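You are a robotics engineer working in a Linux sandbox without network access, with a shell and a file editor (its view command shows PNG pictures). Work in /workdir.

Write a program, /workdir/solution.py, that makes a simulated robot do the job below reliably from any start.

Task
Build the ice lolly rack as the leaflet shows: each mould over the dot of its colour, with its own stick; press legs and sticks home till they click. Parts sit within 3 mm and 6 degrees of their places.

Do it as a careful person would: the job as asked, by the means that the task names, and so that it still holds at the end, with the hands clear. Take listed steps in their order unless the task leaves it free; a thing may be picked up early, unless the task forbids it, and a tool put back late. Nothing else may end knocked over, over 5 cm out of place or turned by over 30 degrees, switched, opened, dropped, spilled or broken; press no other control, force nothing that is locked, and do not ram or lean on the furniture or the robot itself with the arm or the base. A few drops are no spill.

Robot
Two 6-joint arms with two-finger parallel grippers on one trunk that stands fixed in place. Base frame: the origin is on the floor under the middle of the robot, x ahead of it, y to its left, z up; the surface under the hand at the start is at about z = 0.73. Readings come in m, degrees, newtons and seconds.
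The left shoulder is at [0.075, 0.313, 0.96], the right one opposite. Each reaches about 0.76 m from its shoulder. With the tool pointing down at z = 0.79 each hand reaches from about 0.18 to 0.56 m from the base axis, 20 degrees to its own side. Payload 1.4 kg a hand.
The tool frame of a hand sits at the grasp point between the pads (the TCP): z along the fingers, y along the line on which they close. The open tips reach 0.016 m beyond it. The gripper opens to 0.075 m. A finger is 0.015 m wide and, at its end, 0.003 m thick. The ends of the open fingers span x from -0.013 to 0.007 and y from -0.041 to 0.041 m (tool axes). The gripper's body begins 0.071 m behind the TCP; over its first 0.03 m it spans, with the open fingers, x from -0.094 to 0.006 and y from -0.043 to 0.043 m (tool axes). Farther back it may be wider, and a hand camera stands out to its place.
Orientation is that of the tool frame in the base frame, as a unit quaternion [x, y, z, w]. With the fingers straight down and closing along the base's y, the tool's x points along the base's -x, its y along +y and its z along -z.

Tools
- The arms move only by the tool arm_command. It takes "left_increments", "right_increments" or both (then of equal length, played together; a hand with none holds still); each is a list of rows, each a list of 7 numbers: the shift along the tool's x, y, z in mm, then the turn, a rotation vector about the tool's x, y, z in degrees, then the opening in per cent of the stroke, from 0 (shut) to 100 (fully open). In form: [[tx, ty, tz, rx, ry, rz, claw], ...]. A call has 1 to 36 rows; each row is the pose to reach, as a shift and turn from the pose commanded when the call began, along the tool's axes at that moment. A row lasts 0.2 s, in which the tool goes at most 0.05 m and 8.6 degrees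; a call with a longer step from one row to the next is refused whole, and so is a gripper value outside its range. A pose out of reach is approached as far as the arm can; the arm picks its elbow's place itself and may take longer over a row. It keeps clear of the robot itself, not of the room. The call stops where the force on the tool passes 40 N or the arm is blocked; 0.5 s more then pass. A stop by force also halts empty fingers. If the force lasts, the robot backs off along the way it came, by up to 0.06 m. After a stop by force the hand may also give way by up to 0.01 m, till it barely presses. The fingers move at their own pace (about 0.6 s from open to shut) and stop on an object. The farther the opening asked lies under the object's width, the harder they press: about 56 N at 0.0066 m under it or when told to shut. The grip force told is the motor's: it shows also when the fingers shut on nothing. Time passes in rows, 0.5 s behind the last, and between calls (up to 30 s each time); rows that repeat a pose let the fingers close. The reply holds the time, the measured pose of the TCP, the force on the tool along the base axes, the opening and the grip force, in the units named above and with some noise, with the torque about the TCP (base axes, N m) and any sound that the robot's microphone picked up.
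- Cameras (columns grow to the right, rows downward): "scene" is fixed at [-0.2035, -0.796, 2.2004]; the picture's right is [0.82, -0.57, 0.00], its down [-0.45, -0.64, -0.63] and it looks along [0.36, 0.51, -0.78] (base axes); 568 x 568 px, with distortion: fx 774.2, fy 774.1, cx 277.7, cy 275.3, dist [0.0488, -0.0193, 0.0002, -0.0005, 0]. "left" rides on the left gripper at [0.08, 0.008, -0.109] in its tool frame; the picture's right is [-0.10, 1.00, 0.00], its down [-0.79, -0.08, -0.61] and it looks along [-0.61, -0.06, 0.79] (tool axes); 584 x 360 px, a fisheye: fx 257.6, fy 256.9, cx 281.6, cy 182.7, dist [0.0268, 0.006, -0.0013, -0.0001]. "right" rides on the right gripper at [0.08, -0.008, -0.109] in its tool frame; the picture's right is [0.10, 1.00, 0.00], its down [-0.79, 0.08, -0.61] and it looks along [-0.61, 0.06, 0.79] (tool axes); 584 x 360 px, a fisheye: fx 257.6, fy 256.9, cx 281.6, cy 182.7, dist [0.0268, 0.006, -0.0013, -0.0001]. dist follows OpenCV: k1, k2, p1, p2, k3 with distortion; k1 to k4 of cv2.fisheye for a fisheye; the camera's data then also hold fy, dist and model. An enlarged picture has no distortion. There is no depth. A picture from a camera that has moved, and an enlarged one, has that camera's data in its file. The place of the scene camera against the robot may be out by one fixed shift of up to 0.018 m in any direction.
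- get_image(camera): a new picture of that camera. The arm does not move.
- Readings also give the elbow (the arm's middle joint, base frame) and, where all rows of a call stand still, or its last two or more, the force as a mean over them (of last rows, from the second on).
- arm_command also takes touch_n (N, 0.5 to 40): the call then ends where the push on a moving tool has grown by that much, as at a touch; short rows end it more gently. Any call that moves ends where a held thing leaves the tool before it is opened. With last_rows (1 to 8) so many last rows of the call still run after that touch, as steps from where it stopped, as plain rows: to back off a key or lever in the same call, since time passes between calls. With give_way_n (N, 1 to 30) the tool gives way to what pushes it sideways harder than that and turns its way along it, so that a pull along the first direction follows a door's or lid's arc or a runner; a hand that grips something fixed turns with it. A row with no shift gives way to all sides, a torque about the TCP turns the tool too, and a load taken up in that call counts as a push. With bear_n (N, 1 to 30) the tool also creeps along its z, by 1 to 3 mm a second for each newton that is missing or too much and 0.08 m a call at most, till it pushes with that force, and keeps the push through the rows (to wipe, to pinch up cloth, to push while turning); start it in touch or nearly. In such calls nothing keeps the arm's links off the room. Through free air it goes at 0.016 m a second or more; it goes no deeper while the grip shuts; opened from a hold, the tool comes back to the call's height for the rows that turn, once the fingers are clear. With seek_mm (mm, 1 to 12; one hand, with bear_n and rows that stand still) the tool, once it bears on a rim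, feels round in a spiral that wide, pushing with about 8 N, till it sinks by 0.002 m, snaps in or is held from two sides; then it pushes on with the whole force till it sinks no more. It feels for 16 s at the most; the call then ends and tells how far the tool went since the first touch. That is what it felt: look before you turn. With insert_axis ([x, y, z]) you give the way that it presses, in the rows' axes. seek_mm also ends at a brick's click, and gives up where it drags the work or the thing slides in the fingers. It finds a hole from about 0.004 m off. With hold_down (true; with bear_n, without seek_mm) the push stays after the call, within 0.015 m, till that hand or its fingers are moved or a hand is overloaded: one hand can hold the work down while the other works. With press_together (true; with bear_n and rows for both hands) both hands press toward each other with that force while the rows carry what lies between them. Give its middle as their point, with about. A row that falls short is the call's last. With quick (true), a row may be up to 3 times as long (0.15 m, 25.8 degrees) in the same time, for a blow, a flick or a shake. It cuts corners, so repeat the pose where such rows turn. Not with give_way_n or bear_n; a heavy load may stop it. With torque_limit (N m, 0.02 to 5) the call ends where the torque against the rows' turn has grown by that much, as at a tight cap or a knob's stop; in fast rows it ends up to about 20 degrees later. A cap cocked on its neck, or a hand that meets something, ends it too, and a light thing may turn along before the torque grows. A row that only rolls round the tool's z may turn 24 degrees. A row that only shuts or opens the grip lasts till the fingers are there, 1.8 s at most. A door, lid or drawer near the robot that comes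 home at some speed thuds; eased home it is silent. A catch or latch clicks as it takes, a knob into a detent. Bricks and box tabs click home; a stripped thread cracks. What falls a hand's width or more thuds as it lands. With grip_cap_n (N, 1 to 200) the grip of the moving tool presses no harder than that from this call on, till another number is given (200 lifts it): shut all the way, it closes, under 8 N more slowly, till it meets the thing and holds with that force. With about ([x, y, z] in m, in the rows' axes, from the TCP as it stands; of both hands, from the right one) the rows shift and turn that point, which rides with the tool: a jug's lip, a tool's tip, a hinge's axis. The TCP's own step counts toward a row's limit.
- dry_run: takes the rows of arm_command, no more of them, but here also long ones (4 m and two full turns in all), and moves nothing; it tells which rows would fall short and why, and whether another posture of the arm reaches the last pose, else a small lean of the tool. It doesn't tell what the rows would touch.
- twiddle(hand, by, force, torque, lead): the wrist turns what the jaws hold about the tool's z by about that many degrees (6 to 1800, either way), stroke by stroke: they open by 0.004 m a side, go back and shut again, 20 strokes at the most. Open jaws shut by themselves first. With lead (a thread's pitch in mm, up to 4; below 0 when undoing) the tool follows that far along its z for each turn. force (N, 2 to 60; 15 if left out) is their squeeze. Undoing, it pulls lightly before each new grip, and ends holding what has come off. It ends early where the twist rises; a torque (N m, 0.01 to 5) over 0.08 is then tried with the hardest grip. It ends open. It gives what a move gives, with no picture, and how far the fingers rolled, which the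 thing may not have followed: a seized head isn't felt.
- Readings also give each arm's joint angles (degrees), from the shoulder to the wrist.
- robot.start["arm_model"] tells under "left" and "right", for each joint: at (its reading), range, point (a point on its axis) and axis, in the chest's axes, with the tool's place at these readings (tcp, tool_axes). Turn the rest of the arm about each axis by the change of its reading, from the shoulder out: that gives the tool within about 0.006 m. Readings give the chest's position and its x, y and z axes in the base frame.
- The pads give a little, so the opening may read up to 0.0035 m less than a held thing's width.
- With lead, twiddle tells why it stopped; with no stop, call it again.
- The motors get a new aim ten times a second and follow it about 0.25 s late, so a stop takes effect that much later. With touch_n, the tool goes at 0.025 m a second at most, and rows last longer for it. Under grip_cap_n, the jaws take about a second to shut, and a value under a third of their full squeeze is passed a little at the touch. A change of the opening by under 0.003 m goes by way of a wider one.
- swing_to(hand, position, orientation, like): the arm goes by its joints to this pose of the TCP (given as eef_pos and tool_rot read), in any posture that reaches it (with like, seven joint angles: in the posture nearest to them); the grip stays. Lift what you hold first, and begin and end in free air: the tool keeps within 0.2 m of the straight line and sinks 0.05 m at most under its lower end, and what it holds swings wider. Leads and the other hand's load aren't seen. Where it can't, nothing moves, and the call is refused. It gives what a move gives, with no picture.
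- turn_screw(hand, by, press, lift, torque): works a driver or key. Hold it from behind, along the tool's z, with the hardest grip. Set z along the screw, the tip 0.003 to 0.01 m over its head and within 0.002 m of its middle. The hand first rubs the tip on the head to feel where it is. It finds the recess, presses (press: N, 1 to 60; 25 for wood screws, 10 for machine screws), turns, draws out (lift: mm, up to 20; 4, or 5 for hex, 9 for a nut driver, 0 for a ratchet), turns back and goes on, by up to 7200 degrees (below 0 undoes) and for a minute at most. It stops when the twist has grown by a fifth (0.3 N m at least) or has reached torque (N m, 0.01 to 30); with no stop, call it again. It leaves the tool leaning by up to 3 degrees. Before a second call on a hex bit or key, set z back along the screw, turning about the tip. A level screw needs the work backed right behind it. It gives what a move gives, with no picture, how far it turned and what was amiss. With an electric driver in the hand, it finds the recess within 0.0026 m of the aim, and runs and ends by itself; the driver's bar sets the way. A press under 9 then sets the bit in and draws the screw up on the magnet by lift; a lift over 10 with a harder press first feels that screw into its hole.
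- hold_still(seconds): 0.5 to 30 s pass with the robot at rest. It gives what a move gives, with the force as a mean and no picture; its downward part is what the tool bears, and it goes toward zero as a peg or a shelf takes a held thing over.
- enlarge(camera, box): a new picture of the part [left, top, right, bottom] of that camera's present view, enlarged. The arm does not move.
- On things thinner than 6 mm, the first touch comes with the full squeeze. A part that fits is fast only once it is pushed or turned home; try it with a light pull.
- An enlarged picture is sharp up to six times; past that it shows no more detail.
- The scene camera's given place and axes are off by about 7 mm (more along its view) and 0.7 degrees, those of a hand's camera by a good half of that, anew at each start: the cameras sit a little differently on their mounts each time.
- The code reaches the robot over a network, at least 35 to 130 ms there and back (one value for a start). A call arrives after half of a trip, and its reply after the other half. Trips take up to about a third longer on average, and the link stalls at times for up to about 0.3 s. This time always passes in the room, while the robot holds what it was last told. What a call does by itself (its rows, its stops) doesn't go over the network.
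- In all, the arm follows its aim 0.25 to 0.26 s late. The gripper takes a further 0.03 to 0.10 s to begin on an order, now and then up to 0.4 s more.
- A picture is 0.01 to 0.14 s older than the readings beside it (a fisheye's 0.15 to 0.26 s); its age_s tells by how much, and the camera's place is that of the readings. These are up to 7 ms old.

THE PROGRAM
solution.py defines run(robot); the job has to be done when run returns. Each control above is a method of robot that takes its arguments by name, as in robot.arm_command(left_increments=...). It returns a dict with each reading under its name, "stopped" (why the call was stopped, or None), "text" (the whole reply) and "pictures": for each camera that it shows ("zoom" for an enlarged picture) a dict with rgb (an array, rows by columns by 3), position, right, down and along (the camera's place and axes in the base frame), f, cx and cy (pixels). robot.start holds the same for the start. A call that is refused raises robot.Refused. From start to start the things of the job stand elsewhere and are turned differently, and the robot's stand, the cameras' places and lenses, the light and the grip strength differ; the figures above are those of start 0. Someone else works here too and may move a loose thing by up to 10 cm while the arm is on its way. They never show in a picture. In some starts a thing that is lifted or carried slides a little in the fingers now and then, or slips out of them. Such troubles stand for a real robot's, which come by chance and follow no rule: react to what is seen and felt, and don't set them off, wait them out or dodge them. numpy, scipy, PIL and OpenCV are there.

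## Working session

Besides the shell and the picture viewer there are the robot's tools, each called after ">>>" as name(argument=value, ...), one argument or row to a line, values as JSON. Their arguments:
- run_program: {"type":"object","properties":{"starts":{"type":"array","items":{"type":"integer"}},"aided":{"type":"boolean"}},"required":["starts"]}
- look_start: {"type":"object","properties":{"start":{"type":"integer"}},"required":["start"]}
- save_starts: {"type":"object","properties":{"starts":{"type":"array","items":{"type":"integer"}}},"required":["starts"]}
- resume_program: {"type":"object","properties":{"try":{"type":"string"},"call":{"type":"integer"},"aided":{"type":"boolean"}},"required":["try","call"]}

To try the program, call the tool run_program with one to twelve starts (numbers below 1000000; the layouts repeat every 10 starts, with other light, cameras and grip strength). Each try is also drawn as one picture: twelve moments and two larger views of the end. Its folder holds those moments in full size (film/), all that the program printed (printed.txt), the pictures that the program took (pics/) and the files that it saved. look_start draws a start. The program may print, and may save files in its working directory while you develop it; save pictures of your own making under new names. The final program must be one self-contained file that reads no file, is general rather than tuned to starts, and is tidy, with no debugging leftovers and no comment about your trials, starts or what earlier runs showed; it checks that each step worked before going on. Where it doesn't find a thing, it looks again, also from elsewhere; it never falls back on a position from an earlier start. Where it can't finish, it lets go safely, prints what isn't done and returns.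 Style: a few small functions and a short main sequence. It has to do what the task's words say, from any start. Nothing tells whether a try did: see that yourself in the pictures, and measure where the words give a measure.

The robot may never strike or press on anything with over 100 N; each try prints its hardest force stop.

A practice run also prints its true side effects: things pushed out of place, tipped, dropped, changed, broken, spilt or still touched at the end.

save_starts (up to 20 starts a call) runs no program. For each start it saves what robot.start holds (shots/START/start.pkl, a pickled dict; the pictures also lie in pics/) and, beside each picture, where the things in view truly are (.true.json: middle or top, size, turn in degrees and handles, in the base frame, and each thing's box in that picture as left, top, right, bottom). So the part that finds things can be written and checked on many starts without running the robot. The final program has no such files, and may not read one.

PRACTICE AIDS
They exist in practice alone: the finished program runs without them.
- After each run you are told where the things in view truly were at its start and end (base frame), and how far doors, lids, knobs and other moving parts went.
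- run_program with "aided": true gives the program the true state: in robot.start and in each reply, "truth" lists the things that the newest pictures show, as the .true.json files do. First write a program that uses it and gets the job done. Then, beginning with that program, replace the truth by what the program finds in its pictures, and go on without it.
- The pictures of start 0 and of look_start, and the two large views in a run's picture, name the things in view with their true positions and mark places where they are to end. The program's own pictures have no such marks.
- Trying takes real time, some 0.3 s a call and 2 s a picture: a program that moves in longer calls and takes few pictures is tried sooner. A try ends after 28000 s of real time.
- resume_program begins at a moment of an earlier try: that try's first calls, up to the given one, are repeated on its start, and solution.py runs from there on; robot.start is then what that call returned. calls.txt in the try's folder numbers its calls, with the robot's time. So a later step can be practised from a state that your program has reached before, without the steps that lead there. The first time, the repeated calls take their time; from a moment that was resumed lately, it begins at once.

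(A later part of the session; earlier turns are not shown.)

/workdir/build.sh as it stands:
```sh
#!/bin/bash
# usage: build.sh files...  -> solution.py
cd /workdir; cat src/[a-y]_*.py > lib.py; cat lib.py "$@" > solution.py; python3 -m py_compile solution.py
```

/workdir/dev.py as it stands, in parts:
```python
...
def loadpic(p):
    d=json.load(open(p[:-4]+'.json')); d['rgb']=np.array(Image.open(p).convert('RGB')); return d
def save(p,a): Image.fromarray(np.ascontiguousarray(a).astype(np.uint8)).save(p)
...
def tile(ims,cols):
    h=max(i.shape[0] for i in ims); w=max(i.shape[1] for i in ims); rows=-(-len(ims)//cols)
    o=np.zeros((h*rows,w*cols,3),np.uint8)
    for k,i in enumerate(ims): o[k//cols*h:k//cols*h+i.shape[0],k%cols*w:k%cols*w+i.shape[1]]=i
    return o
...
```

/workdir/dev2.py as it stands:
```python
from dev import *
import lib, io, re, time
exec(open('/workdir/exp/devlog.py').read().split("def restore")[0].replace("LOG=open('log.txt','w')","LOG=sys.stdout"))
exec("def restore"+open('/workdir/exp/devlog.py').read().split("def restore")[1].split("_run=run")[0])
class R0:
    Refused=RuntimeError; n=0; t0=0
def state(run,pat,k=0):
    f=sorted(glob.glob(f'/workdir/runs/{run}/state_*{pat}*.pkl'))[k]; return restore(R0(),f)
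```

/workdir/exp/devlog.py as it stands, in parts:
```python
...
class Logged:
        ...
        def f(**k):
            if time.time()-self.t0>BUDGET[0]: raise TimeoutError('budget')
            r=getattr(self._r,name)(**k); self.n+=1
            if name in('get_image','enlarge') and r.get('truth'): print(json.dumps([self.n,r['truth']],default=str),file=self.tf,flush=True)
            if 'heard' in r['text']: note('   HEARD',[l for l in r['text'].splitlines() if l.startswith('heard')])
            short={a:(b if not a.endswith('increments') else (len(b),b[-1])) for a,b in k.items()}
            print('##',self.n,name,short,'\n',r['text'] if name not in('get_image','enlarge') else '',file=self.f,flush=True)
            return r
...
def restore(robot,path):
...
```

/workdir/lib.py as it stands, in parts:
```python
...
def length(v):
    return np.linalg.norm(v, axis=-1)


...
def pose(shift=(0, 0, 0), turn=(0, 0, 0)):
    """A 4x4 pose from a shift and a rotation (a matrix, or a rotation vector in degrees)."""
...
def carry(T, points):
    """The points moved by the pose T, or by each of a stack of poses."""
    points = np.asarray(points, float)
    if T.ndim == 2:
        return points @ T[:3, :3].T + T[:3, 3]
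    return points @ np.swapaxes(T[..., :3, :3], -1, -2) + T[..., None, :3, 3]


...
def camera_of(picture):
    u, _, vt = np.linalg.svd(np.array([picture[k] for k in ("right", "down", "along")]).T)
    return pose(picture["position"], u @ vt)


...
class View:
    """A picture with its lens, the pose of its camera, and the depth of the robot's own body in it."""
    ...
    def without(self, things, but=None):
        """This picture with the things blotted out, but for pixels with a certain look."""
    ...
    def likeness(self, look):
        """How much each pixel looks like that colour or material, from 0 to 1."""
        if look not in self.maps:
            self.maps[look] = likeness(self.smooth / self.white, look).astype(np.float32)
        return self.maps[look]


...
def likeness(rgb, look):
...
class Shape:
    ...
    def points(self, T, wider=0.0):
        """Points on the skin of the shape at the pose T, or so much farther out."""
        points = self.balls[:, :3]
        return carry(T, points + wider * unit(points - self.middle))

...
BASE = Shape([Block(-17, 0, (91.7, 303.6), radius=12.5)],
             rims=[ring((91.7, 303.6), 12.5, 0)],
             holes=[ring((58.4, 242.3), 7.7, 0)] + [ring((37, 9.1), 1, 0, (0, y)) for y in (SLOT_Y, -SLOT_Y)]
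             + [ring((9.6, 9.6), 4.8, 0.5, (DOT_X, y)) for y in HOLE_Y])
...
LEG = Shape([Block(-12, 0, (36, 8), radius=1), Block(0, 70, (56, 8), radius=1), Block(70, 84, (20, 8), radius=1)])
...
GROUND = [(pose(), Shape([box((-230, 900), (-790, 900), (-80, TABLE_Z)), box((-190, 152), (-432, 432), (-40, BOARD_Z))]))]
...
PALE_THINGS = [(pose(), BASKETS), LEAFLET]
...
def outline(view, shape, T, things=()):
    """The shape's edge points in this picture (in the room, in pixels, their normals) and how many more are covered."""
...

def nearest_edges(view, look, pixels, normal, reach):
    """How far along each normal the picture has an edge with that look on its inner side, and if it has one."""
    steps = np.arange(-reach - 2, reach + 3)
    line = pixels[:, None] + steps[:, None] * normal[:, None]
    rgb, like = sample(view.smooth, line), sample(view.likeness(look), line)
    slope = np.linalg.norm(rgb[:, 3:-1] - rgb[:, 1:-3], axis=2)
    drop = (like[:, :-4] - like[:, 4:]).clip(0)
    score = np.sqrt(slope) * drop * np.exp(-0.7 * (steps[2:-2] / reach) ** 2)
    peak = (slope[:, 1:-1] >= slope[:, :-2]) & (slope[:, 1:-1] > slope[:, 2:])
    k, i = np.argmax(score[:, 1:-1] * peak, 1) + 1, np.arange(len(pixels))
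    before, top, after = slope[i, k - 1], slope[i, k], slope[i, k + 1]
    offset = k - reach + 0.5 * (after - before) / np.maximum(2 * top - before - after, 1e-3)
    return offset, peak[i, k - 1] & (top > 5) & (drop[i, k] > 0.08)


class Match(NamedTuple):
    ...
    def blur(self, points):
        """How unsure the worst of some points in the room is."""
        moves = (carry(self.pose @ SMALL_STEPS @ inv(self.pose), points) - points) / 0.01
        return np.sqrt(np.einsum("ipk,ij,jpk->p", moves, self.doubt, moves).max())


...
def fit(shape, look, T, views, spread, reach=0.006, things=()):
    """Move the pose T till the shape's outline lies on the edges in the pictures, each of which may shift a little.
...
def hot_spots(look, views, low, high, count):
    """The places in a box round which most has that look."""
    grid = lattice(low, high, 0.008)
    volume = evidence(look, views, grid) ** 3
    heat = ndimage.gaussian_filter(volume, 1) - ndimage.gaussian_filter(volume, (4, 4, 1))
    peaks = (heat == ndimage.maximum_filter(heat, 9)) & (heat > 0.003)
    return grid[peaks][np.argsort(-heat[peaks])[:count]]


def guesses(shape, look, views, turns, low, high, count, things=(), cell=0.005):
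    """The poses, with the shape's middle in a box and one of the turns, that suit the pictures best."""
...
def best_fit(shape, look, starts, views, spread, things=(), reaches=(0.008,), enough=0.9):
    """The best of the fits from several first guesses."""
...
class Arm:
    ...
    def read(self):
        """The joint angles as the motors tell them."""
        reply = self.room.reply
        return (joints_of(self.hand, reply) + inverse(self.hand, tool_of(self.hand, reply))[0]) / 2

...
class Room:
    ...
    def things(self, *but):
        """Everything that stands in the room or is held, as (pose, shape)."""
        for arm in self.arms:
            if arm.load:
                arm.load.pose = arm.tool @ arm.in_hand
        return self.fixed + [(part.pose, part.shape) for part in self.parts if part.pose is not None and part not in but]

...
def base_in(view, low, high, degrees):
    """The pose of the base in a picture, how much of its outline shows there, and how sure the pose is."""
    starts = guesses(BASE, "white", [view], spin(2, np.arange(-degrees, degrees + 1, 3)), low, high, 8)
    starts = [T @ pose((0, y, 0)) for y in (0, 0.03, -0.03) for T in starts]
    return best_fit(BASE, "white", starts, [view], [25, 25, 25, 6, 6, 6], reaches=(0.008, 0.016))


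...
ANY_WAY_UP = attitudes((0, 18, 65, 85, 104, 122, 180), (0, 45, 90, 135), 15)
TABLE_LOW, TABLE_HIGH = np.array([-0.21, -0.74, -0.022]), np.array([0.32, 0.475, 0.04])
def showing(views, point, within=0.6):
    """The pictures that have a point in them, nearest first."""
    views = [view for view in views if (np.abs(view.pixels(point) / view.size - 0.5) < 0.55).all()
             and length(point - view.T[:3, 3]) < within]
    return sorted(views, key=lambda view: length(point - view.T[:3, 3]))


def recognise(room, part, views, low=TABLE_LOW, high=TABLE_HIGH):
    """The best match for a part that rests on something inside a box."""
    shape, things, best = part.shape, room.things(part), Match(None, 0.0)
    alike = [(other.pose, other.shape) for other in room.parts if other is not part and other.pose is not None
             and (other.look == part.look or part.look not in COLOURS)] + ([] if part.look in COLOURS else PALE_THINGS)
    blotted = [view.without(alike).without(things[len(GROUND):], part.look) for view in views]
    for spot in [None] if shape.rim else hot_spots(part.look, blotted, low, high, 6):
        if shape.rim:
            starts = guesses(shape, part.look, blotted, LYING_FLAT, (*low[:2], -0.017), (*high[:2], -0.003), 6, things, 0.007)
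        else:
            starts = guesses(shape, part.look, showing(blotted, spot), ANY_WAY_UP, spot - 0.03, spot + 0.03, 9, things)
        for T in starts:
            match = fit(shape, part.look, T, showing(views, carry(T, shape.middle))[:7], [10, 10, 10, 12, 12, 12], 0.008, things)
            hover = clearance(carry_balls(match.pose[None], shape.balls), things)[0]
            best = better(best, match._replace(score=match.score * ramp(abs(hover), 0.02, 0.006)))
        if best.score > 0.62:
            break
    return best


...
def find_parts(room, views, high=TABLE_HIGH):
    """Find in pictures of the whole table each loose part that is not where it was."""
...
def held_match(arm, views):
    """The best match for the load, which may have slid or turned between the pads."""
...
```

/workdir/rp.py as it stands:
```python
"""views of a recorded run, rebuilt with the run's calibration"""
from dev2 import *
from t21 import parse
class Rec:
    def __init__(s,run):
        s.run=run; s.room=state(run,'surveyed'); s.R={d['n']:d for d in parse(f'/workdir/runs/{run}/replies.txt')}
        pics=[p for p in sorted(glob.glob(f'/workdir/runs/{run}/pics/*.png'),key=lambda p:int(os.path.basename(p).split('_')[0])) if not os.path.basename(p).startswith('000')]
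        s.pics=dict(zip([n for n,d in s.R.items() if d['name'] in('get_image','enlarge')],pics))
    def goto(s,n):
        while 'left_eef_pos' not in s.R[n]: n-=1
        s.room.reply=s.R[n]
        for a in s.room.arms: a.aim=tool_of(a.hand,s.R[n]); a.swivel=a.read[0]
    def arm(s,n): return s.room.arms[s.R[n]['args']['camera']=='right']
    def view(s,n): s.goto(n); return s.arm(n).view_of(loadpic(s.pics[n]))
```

```bash
cd /workdir && cat > t38.py <<'E'
from rp import *
import lib
lib.note=lambda *a,**k:None
for run in sys.argv[1:]:
    rec=Rec(run); room=rec.room; n=room.robot.n
    old=[(p.pose,p.score) for p in room.parts]
    sv=[k for k in rec.pics if k<=n and rec.R[k]['name']=='get_image'][1:]
    cal=[k for k in rec.pics if k<=n and rec.R[k]['name']=='enlarge']
    print(run,'cal',np.round([best_fit(BASE,'white',[pose()],[rec.view(k)],[25,25,25,6,6,6],reaches=(.008,.016)).score for k in cal],2))
    k=min(rec.pics); print('first',base_in(View(loadpic(rec.pics[k]),camera_of(loadpic(rec.pics[k]))),(0.25,-.3,.75),(.65,.3,.75),45).score)
    views=[rec.view(k) for k in sv]
    for p in room.parts[1:]: p.pose,p.score=None,0
    t=time.time(); find_parts(room,views)
    print([(p.name[:3]+p.name[-3:],round(float(p.score),2),round(float(o[1]),2),None if p.pose is None or o[0] is None else int(1e3*length(carry(p.pose,p.shape.middle)-carry(o[0],p.shape.middle)))) for p,o in zip(room.parts[1:],old[1:])],'%.0fs'%(time.time()-t),flush=True)
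E
export OMP_NUM_THREADS=1; (python3 t38.py 019_start20 019_start22 019_start23 019_start24 > v/a.txt 2>&1 & python3 t38.py 019_start25 019_start26 019_start27 019_start29 > v/b.txt 2>&1; wait); cat v/a.txt v/b.txt | tr -d "'" | cut -c1-420
```

```text
019_start20 cal [0.99 1.   1.   1.   1.   0.99 0.97 1.   1.   1.   0.97 1.   1.   1.   0.92 0.99 1.   1.   1.   0.99 1.   0.99]
first 0.9504373177842566
[(panpan, 0.68, 0.69, 0), (legleg, 0.81, 0.79, 0), (legleg, 0.78, 0.54, 12), (plaate, 0.92, 0.87, 1), (reduld, 0.82, 0.85, 1), (orauld, 0.87, 0.86, 1), (yeluld, 0.78, 0.82, 0), (greuld, 0.73, 0.79, 0), (bluuld, 0.68, 0.72, 1), (puruld, 0.72, 0.83, 2), (redick, 0.84, 0.78, 1), (oraick, 0.74, 0.76, 0), (yelick, 0.81, 0.79, 1), (greick, 0.68, 0.62, 1), (bluick, 0.71, 0.29, 9), (purick, 0.91, 0.81, 0)] 37s
019_start22 cal [1.   1.   1.   1.   0.97 0.99 1.   0.96 1.   1.   1.   1.   1.   1.   1.   0.97 1.   1.   1.   1.   0.98 1.  ]
first 0.978134110787172
[(panpan, 0.9, 0.87, 1), (legleg, 0.8, 0.67, 0), (legleg, 0.78, 0.68, 0), (plaate, 0.95, 0.84, 0), (reduld, 0.76, 0.77, 2), (orauld, 0.78, 0.67, 0), (yeluld, 0.73, 0.68, 0), (greuld, 0.76, 0.72, 0), (bluuld, 0.64, 0.67, 0), (puruld, 0.69, 0.7, 1), (redick, 0.94, 0.86, 0), (oraick, 0.89, 0.9, 0), (yelick, 0.82, 0.79, 0), (greick, 0.84, 0.81, 1), (bluick, 0.84, 0.83, 0), (purick, 0.71, 0.79, 1)] 35s
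019_start23 cal [1.   1.   1.   0.98 0.99 1.   1.   1.   1.   1.   0.99 1.   1.   1.   1.   0.99 0.93 0.93 1.   1.   1.   1.  ]
first 0.9504373177842566
[(panpan, 0.71, 0.74, 1), (legleg, 0.83, 0.74, 0), (legleg, 0.82, 0.84, 0), (plaate, 0.97, 0.89, 0), (reduld, 0.86, 0.91, 0), (orauld, 0.85, 0.85, 0), (yeluld, 0.65, 0.65, 0), (greuld, 0.66, 0.65, 1), (bluuld, 0.78, 0.85, 0), (puruld, 0.84, 0.82, 0), (redick, 0.92, 0.92, 0), (oraick, 0.82, 0.81, 0), (yelick, 0.88, 0.86, 0), (greick, 0.77, 0.77, 0), (bluick, 0.9, 0.9, 0), (purick, 0.91, 0.9, 0)] 34s
019_start24 cal [1.   1.   0.99 1.   0.93 1.   0.96 1.   0.92 0.91 1.   1.   1.   1.   0.98 0.98 1.   1.   1.   1.   1.   0.98]
first 0.9358600583090378
[(panpan, 0.59, 0.67, 0), (legleg, 0.86, 0.82, 0), (legleg, 0.81, 0.77, 0), (plaate, 0.86, 0.79, 1), (reduld, 0.85, 0.84, 2), (orauld, 0.79, 0.86, 0), (yeluld, 0.89, 0.74, 1), (greuld, 0.78, 0.8, 0), (bluuld, 0.59, 0.7, 1), (puruld, 0.82, 0.81, 1), (redick, 0.81, 0.72, 2), (oraick, 0.79, 0.73, 2), (yelick, 0.66, 0.61, 0), (greick, 0.73, 0.67, 1), (bluick, 0.75, 0.67, 0), (purick, 0.89, 0.83, 1)] 47s
019_start25 cal [0.99 0.99 0.99 0.99 0.95 0.94 0.99 0.92 0.96 0.99 0.99 0.99 0.99 0.99 0.99 0.99 0.99 0.99 0.96 0.99 0.92 0.99]
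first 0.9446064139941691
[(panpan, 0.71, 0.76, 1), (legleg, 0.76, 0.72, 0), (legleg, 0.82, 0.84, 0), (plaate, 0.98, 0.93, 0), (reduld, 0.78, 0.8, 1), (orauld, 0.72, 0.7, 0), (yeluld, 0.79, 0.82, 1), (greuld, 0.79, 0.78, 1), (bluuld, 0.85, 0.82, 0), (puruld, 0.81, 0.85, 0), (redick, 0.87, 0.79, 1), (oraick, 0.85, 0.76, 0), (yelick, 0.8, 0.79, 1), (greick, 0.78, 0.72, 0), (bluick, 0.84, 0.77, 1), (purick, 0.87, 0.81, 1)] 41s
019_start26 cal [0.96 1.   1.   0.98 0.98 0.99 1.   0.99 0.96 1.   0.99 1.   1.   1.   1.   0.99 1.   1.   0.98 1.   1.   1.  ]
first 0.924198250728863
[(panpan, 0.71, 0.75, 0), (legleg, 0.77, 0.75, 79), (legleg, 0.78, 0.73, 80), (plaate, 0.89, 0.89, 0), (reduld, 0.86, 0.85, 1), (orauld, 0.72, 0.69, 0), (yeluld, 0.55, 0.58, 1), (greuld, 0.83, 0.73, 0), (bluuld, 0.63, 0.6, 1), (puruld, 0.78, 0.8, 2), (redick, 0.8, 0.74, 0), (oraick, 0.83, 0.86, 0), (yelick, 0.73, 0.7, 0), (greick, 0.7, 0.67, 0), (bluick, 0.81, 0.83, 0), (purick, 0.83, 0.77, 0)] 47s
019_start27 cal [1.   1.   1.   1.   0.96 0.99 1.   0.98 0.98 1.   0.99 1.   1.   1.   1.   1.   0.97 1.   1.   0.99 1.   1.  ]
first 0.9927113702623906
[(panpan, 0.79, 0.75, 0), (legleg, 0.81, 0.78, 0), (legleg, 0.78, 0.77, 1), (plaate, 0.99, 0.98, 0), (reduld, 0.76, 0.78, 0), (orauld, 0.86, 0.78, 1), (yeluld, 0.7, 0.75, 1), (greuld, 0.78, 0.8, 0), (bluuld, 0.84, 0.73, 1), (puruld, 0.86, 0.89, 0), (redick, 0.73, 0.68, 0), (oraick, 0.76, 0.76, 0), (yelick, 0.76, 0.68, 0), (greick, 0.82, 0.84, 0), (bluick, 0.8, 0.8, 0), (purick, 0.74, 0.75, 1)] 37s
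019_start29 cal [1.   1.   0.99 0.97 1.   0.99 0.96 1.   1.   1.   0.98 1.   1.   1.   1.   0.99 0.93 1.   1.   1.   0.99 1.  ]
first 0.9897959183673469
[(panpan, 0.88, 0.76, 0), (legleg, 0.23, 0.81, None), (legleg, 0.23, 0.77, None), (plaate, 0.94, 0.93, 1), (reduld, 0.86, 0.85, 1), (orauld, 0.85, 0.85, 0), (yeluld, 0.98, 0.89, 1), (greuld, 0.82, 0.84, 0), (bluuld, 0.72, 0.77, 1), (puruld, 0.82, 0.83, 1), (redick, 0.83, 0.78, 0), (oraick, 0.71, 0.3, 22), (yelick, 0.81, 0.81, 1), (greick, 0.74, 0.7, 0), (bluick, 0.94, 0.91, 0), (purick, 0.94, 0.86, 0)] 47s
```

```bash
cd /workdir && cat > t39.py <<'E'
from rp import *
import lib
lib.note=lambda *a,**k:None
ims=[]
for a in sys.argv[1:]:
    r,n=a.split(':'); run='019_start'+r; rec=Rec(run)
    room=restore(R0(),glob.glob(f'runs/{run}/state_{int(n):04d}_*.pkl')[0]); n=room.robot.n; rec.room=room
    arm=[a for a in room.arms if a.load][0]; part=arm.load
    ns=[k for k in rec.pics if n-8<k<=n][-2:]
    views=[rec.view(k) for k in ns]; rec.goto(n)
    m=held_match(arm,views)
    for v,s in zip(views,m.shifts):
        v.centre=v.centre+s
        im=v.rgb.copy(); P,px,nn,_=outline(v,part.shape,m.pose,room.things(part)); sc=v.f[0]/length(carry(m.pose,part.shape.middle)-v.T[:3,3])
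        off,fo=nearest_edges(v,part.look,px,nn,max(3,int(.0014*sc)))
        for p,g in zip(px,fo&(abs(off)<max(1,.0007*sc))): cv2.circle(im,tuple(np.rint(p*16).astype(int)),20,(0,255,0) if g else (255,0,0),-1,cv2.LINE_AA,4)
        ims.append(cv2.resize(im,None,fx=480/max(im.shape[:2]),fy=480/max(im.shape[:2]),interpolation=cv2.INTER_AREA))
save('v/a.jpg',tile(ims,4))
E
OMP_NUM_THREADS=1 python3 t39.py 27:329 27:362 26:243 20:449 23:168 20:188
```

```text
(no output)
```

View /workdir/v/a.jpg

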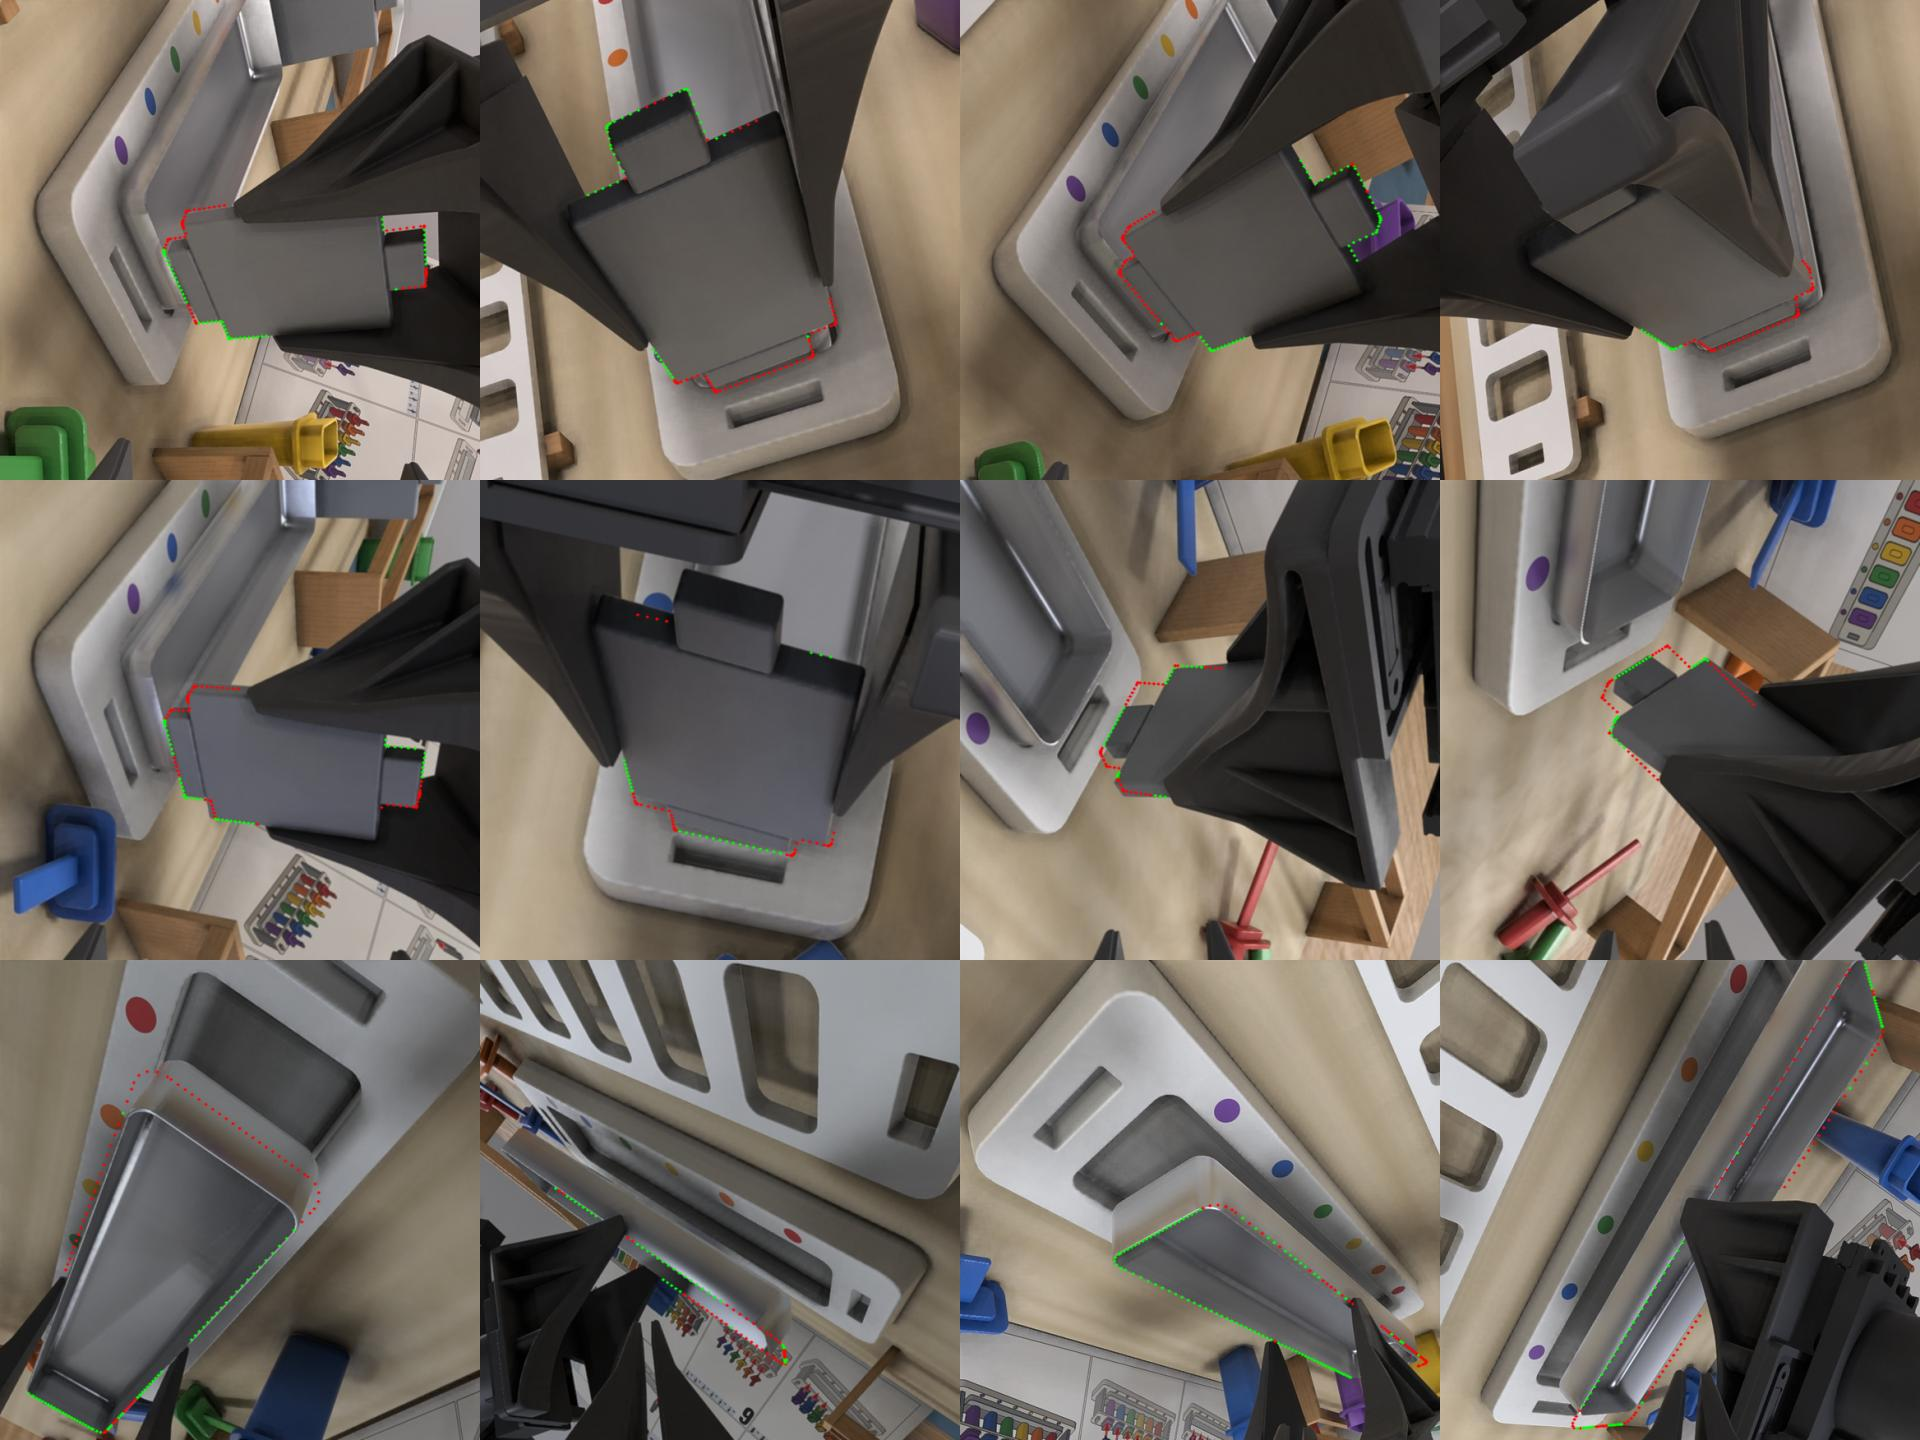

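```bash
cd /workdir && cat > t40.py <<'E'
from rp import *
import lib
lib.note=lambda *a,**k:None
run='019_start29'
rec=Rec(run); room=rec.room; n=room.robot.n
sv=[k for k in rec.pics if k<=n and rec.R[k]['name']=='get_image'][1:]
views=[rec.view(k) for k in sv]
part=room.parts[2]; true=[room.parts[k].pose for k in (2,3)]
for k in (2,3): room.parts[k].pose=None
things=room.things(part)
alike=[(o.pose,o.shape) for o in room.parts if o is not part and o.pose is not None]+PALE_THINGS
bl=[v.without(alike).without(things[len(GROUND):],part.look) for v in views]
print([carry(T,LEG.middle)*1e3 for T in true]); print(hot_spots('grey',bl,TABLE_LOW,TABLE_HIGH,14)*1e3)
for T in true: print(fit(LEG,'grey',T,showing(views,carry(T,LEG.middle))[:7],[10,10,10,12,12,12],.008,things).score)
V=showing(bl,carry(true[0],LEG.middle))[:4]
save('v/a.jpg',tile([v.rgb for v in V]+[np.dstack([255*v.likeness('grey')*(v.depth>.5)]*2+[100*(v.depth<.5)]) for v in V],4))
E
OMP_NUM_THREADS=1 python3 t40.py
```

```text
[array([-80.78, 334.74,  31.89]), array([-79.87, 254.41,  32.71])]
[[-210. -356.   42.]
 [-210.  -20.   34.]
 [ -74.  340.  -22.]
 [-210. -220.   42.]
 [-210. -124.   42.]
 [-210.  332.   42.]
 [ -82.  252.   18.]
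 [-210.  132.   34.]
 [-210.  420.   34.]
 [-210.  476.   26.]
 [-210.  220.   42.]
 [-210.   52.   42.]
 [ 134. -740.    2.]
 [ 190.  -76.   18.]]
0.8023091423185673
0.813782991202346
```

View /workdir/v/a.jpg

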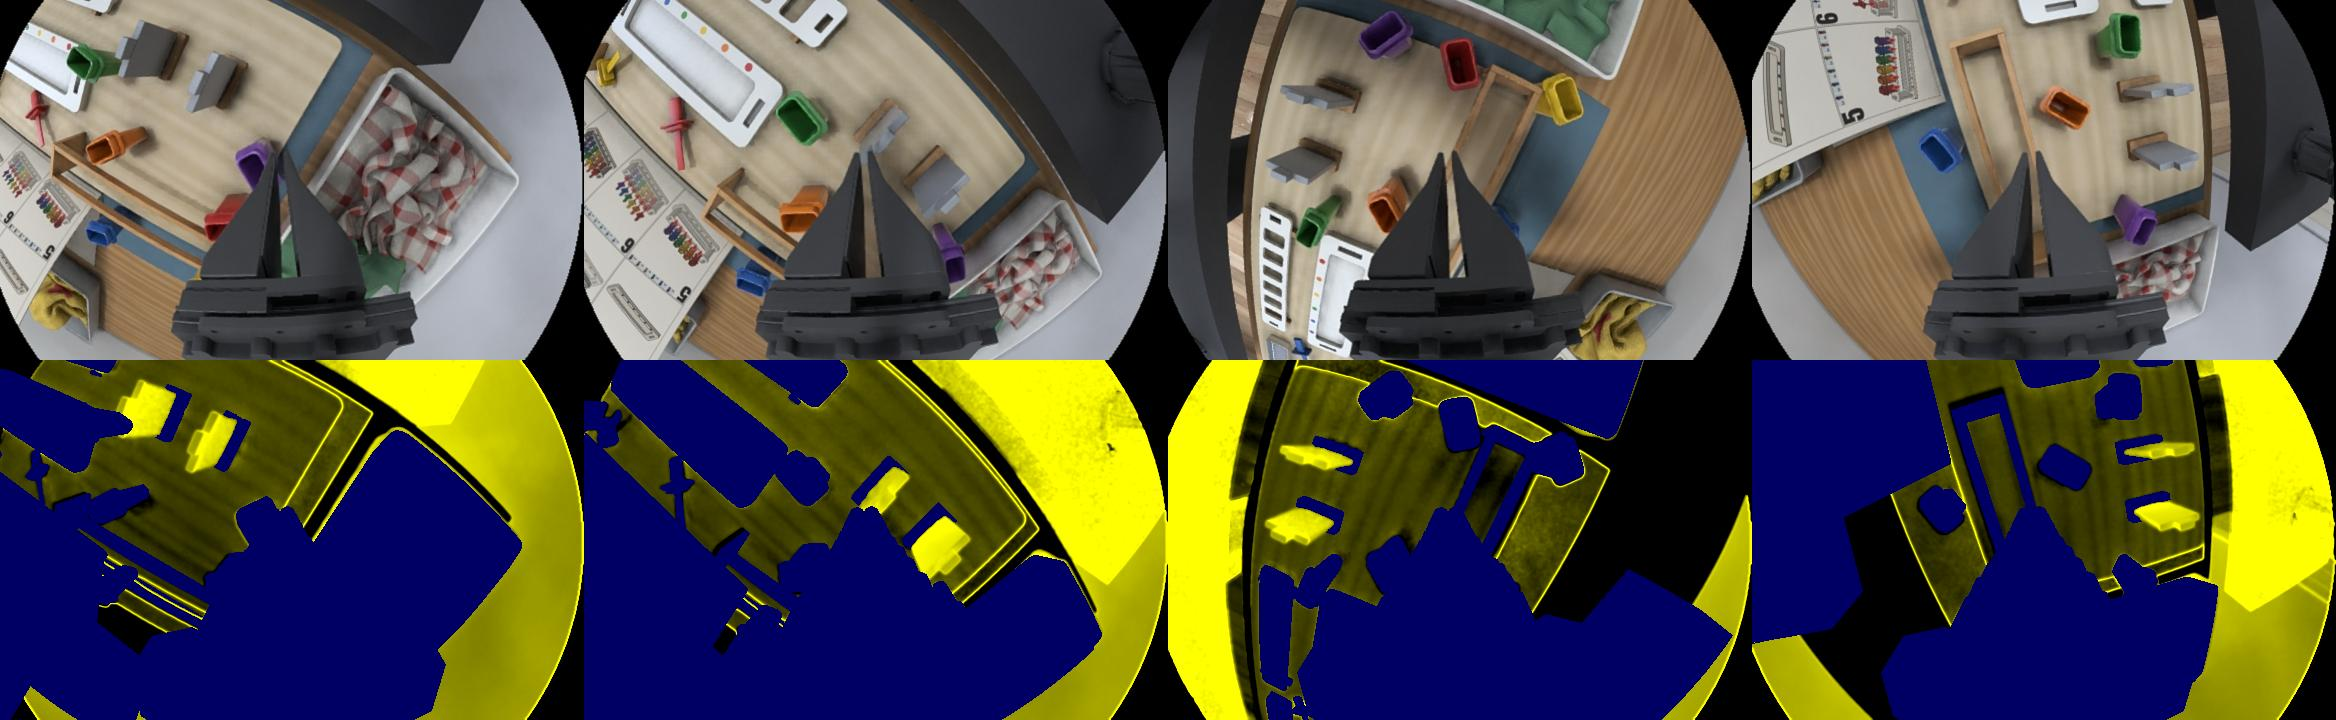

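```bash
cd /workdir && python3 - <<'E'
def sub(f,a,b,n=1):
    s=open(f).read(); assert s.count(a)>=1,(f,a); open(f,'w').write(s.replace(a,b) if n==0 else s.replace(a,b,n))
sub('src/e_fit.py','''    return grid[peaks][np.argsort''','''    if len(grid) > 20:
        peaks[[0, -1]] = False
    return grid[peaks][np.argsort''')
sub('src/h_find.py','''            starts = guesses(shape, part.look, showing(blotted, spot), ANY_WAY_UP, spot - 0.03, spot + 0.03, 9, things)
''','''            box = (*spot[:2] - 0.03, low[2]), (*spot[:2] + 0.03, high[2])
            starts = guesses(shape, part.look, showing(blotted, spot), ANY_WAY_UP, *box, 9, things)
''')
sub('src/h_find.py','box = (*spot','corners = (*spot'); sub('src/h_find.py','*box, 9','*corners, 9')
sub('src/e_fit.py','''    drop = (like[:, :-4] - like[:, 4:]).clip(0)
''','''    drop = (like[:, :-4] - like[:, 4:]).clip(0) + (BONUS * like[:, :-4] if look == "grey" else 0)
''')
sub('src/e_fit.py','def nearest_edges','BONUS = 0.15\n\n\ndef nearest_edges')
E
./build.sh exp/devlog.py
cat > t41.py <<'E'
from rp import *
import lib
lib.note=lambda *a,**k:None
for run in sys.argv[1:]:
    rec=Rec(run)
    for f in sorted(glob.glob(f'runs/{run}/state_*above_pan*.pkl')+glob.glob(f'runs/{run}/state_*above_leg*.pkl')[::2]):
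        room=restore(R0(),f); n=room.robot.n; rec.room=room
        arm=[a for a in room.arms if a.load][0]; part=arm.load
        ns=[k for k in rec.pics if n-8<k<=n][-2:]
        views=[rec.view(k) for k in ns]; rec.goto(n); out=[]
        for b in (0,.15,.4):
            lib.BONUS=b; m=held_match(arm,views)
            if not b: m0=m
            out+=['%.2f %.1f d%.1f'%(m.score,1e3*m.blur(part.shape.points(m.pose)),1e3*length(part.shape.points(m.pose)-part.shape.points(m0.pose)).max())]
        print(run[-2:],n,part.name,out,flush=True)
E
export OMP_NUM_THREADS=1; (python3 t41.py 019_start20 019_start22 019_start23 019_start24 > v/a.txt 2>&1 & python3 t41.py 019_start25 019_start26 019_start27 019_start29 > v/b.txt 2>&1; wait); cat v/a.txt v/b.txt | tr -d "'" | cut -c1-170
```

```text
20 188 pan [0.57 1.4 d0.0, 0.67 1.1 d2.2, 0.77 1.1 d2.5]
20 205 pan [0.63 1.1 d0.0, 0.78 1.1 d0.4, 0.80 1.1 d1.0]
20 222 pan [0.74 1.5 d0.0, 0.93 1.4 d0.6, 0.93 1.4 d0.7]
20 263 leg [0.76 2.3 d0.0, 0.76 2.3 d0.0, 0.81 2.3 d4.1]
20 281 leg [0.65 2.7 d0.0, 0.68 2.6 d6.5, 0.69 2.1 d8.5]
20 388 leg [0.53 1.9 d0.0, 0.54 2.2 d3.5, 0.65 1.5 d9.1]
20 449 leg [0.38 3.3 d0.0, 0.48 2.7 d40.3, 0.50 2.6 d40.9]
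20 473 leg [0.64 2.6 d0.0, 0.64 2.6 d0.0, 0.70 2.7 d2.5]
22 169 pan [0.67 0.9 d0.0, 0.85 0.8 d3.5, 0.89 0.9 d2.8]
22 184 pan [0.64 1.0 d0.0, 0.92 0.8 d6.7, 0.93 0.8 d6.7]
22 266 leg [0.79 1.0 d0.0, 0.85 0.9 d0.5, 0.85 0.9 d0.5]
23 168 pan [0.48 1.3 d0.0, 0.69 1.1 d1.8, 0.74 1.1 d1.6]
23 183 pan [0.50 0.9 d0.0, 0.77 0.9 d1.3, 0.81 0.9 d2.2]
23 261 leg [0.59 1.4 d0.0, 0.88 1.1 d2.8, 0.87 1.1 d2.8]
23 279 leg [0.55 1.8 d0.0, 0.78 1.4 d3.9, 0.78 1.4 d3.8]
24 167 pan [0.63 1.0 d0.0, 0.70 1.0 d0.3, 0.77 1.0 d0.2]
24 182 pan [0.47 4.0 d0.0, 0.73 4.0 d7.1, 0.83 3.1 d7.3]
24 199 pan [0.78 0.9 d0.0, 0.89 0.8 d0.3, 0.89 0.8 d0.3]
24 214 pan [0.67 1.1 d0.0, 0.85 1.0 d1.0, 0.88 1.0 d1.0]
24 296 leg [0.74 1.3 d0.0, 0.81 1.2 d0.1, 0.81 1.2 d0.1]
25 169 pan [0.65 1.2 d0.0, 0.75 1.2 d0.2, 0.77 1.2 d0.2]
25 203 leg [0.59 3.4 d0.0, 0.93 1.4 d40.8, 0.87 1.5 d41.0]
26 166 pan [0.64 0.9 d0.0, 0.83 0.8 d2.4, 0.89 0.8 d2.6]
26 202 leg [0.78 1.0 d0.0, 0.86 0.9 d0.5, 0.86 0.9 d0.5]
26 243 leg [0.42 1.3 d0.0, 0.77 1.0 d2.3, 0.78 1.0 d2.1]
27 166 pan [0.76 1.1 d0.0, 0.91 1.1 d0.5, 0.91 1.1 d0.5]
27 183 pan [0.79 1.0 d0.0, 0.78 1.0 d2.7, 0.82 1.0 d1.9]
27 202 pan [0.66 1.1 d0.0, 0.85 1.1 d0.2, 0.75 1.1 d1.4]
27 219 pan [0.75 1.1 d0.0, 0.90 1.0 d1.8, 0.85 1.0 d1.8]
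27 237 pan [0.73 1.0 d0.0, 0.94 1.0 d1.2, 0.96 1.1 d1.6]
27 329 leg [0.42 1.2 d0.0, 0.89 0.9 d1.2, 0.89 0.9 d1.2]
27 362 leg [0.38 2.0 d0.0, 0.88 1.5 d2.0, 0.90 1.5 d1.9]
29 161 pan [0.63 4.9 d0.0, 0.94 4.8 d8.1, 0.94 4.8 d8.1]
29 177 pan [0.67 1.1 d0.0, 0.78 1.1 d3.9, 0.89 1.1 d3.8]
29 195 pan [0.59 1.0 d0.0, 0.82 0.9 d2.2, 0.84 0.9 d2.2]
29 211 pan [0.66 1.1 d0.0, 0.83 1.1 d2.9, 0.87 1.0 d2.6]
29 247 leg [0.85 0.9 d0.0, 0.86 0.9 d0.0, 0.87 0.9 d0.0]
```

```bash
cd /workdir && sed -i 's/^BONUS = 0.15/BONUS = 0.3/' src/e_fit.py && ./build.sh exp/devlog.py && OMP_NUM_THREADS=1 python3 t39.py 22:169 22:184 23:168 26:166 29:177 20:188
```

```text
(no output)
```

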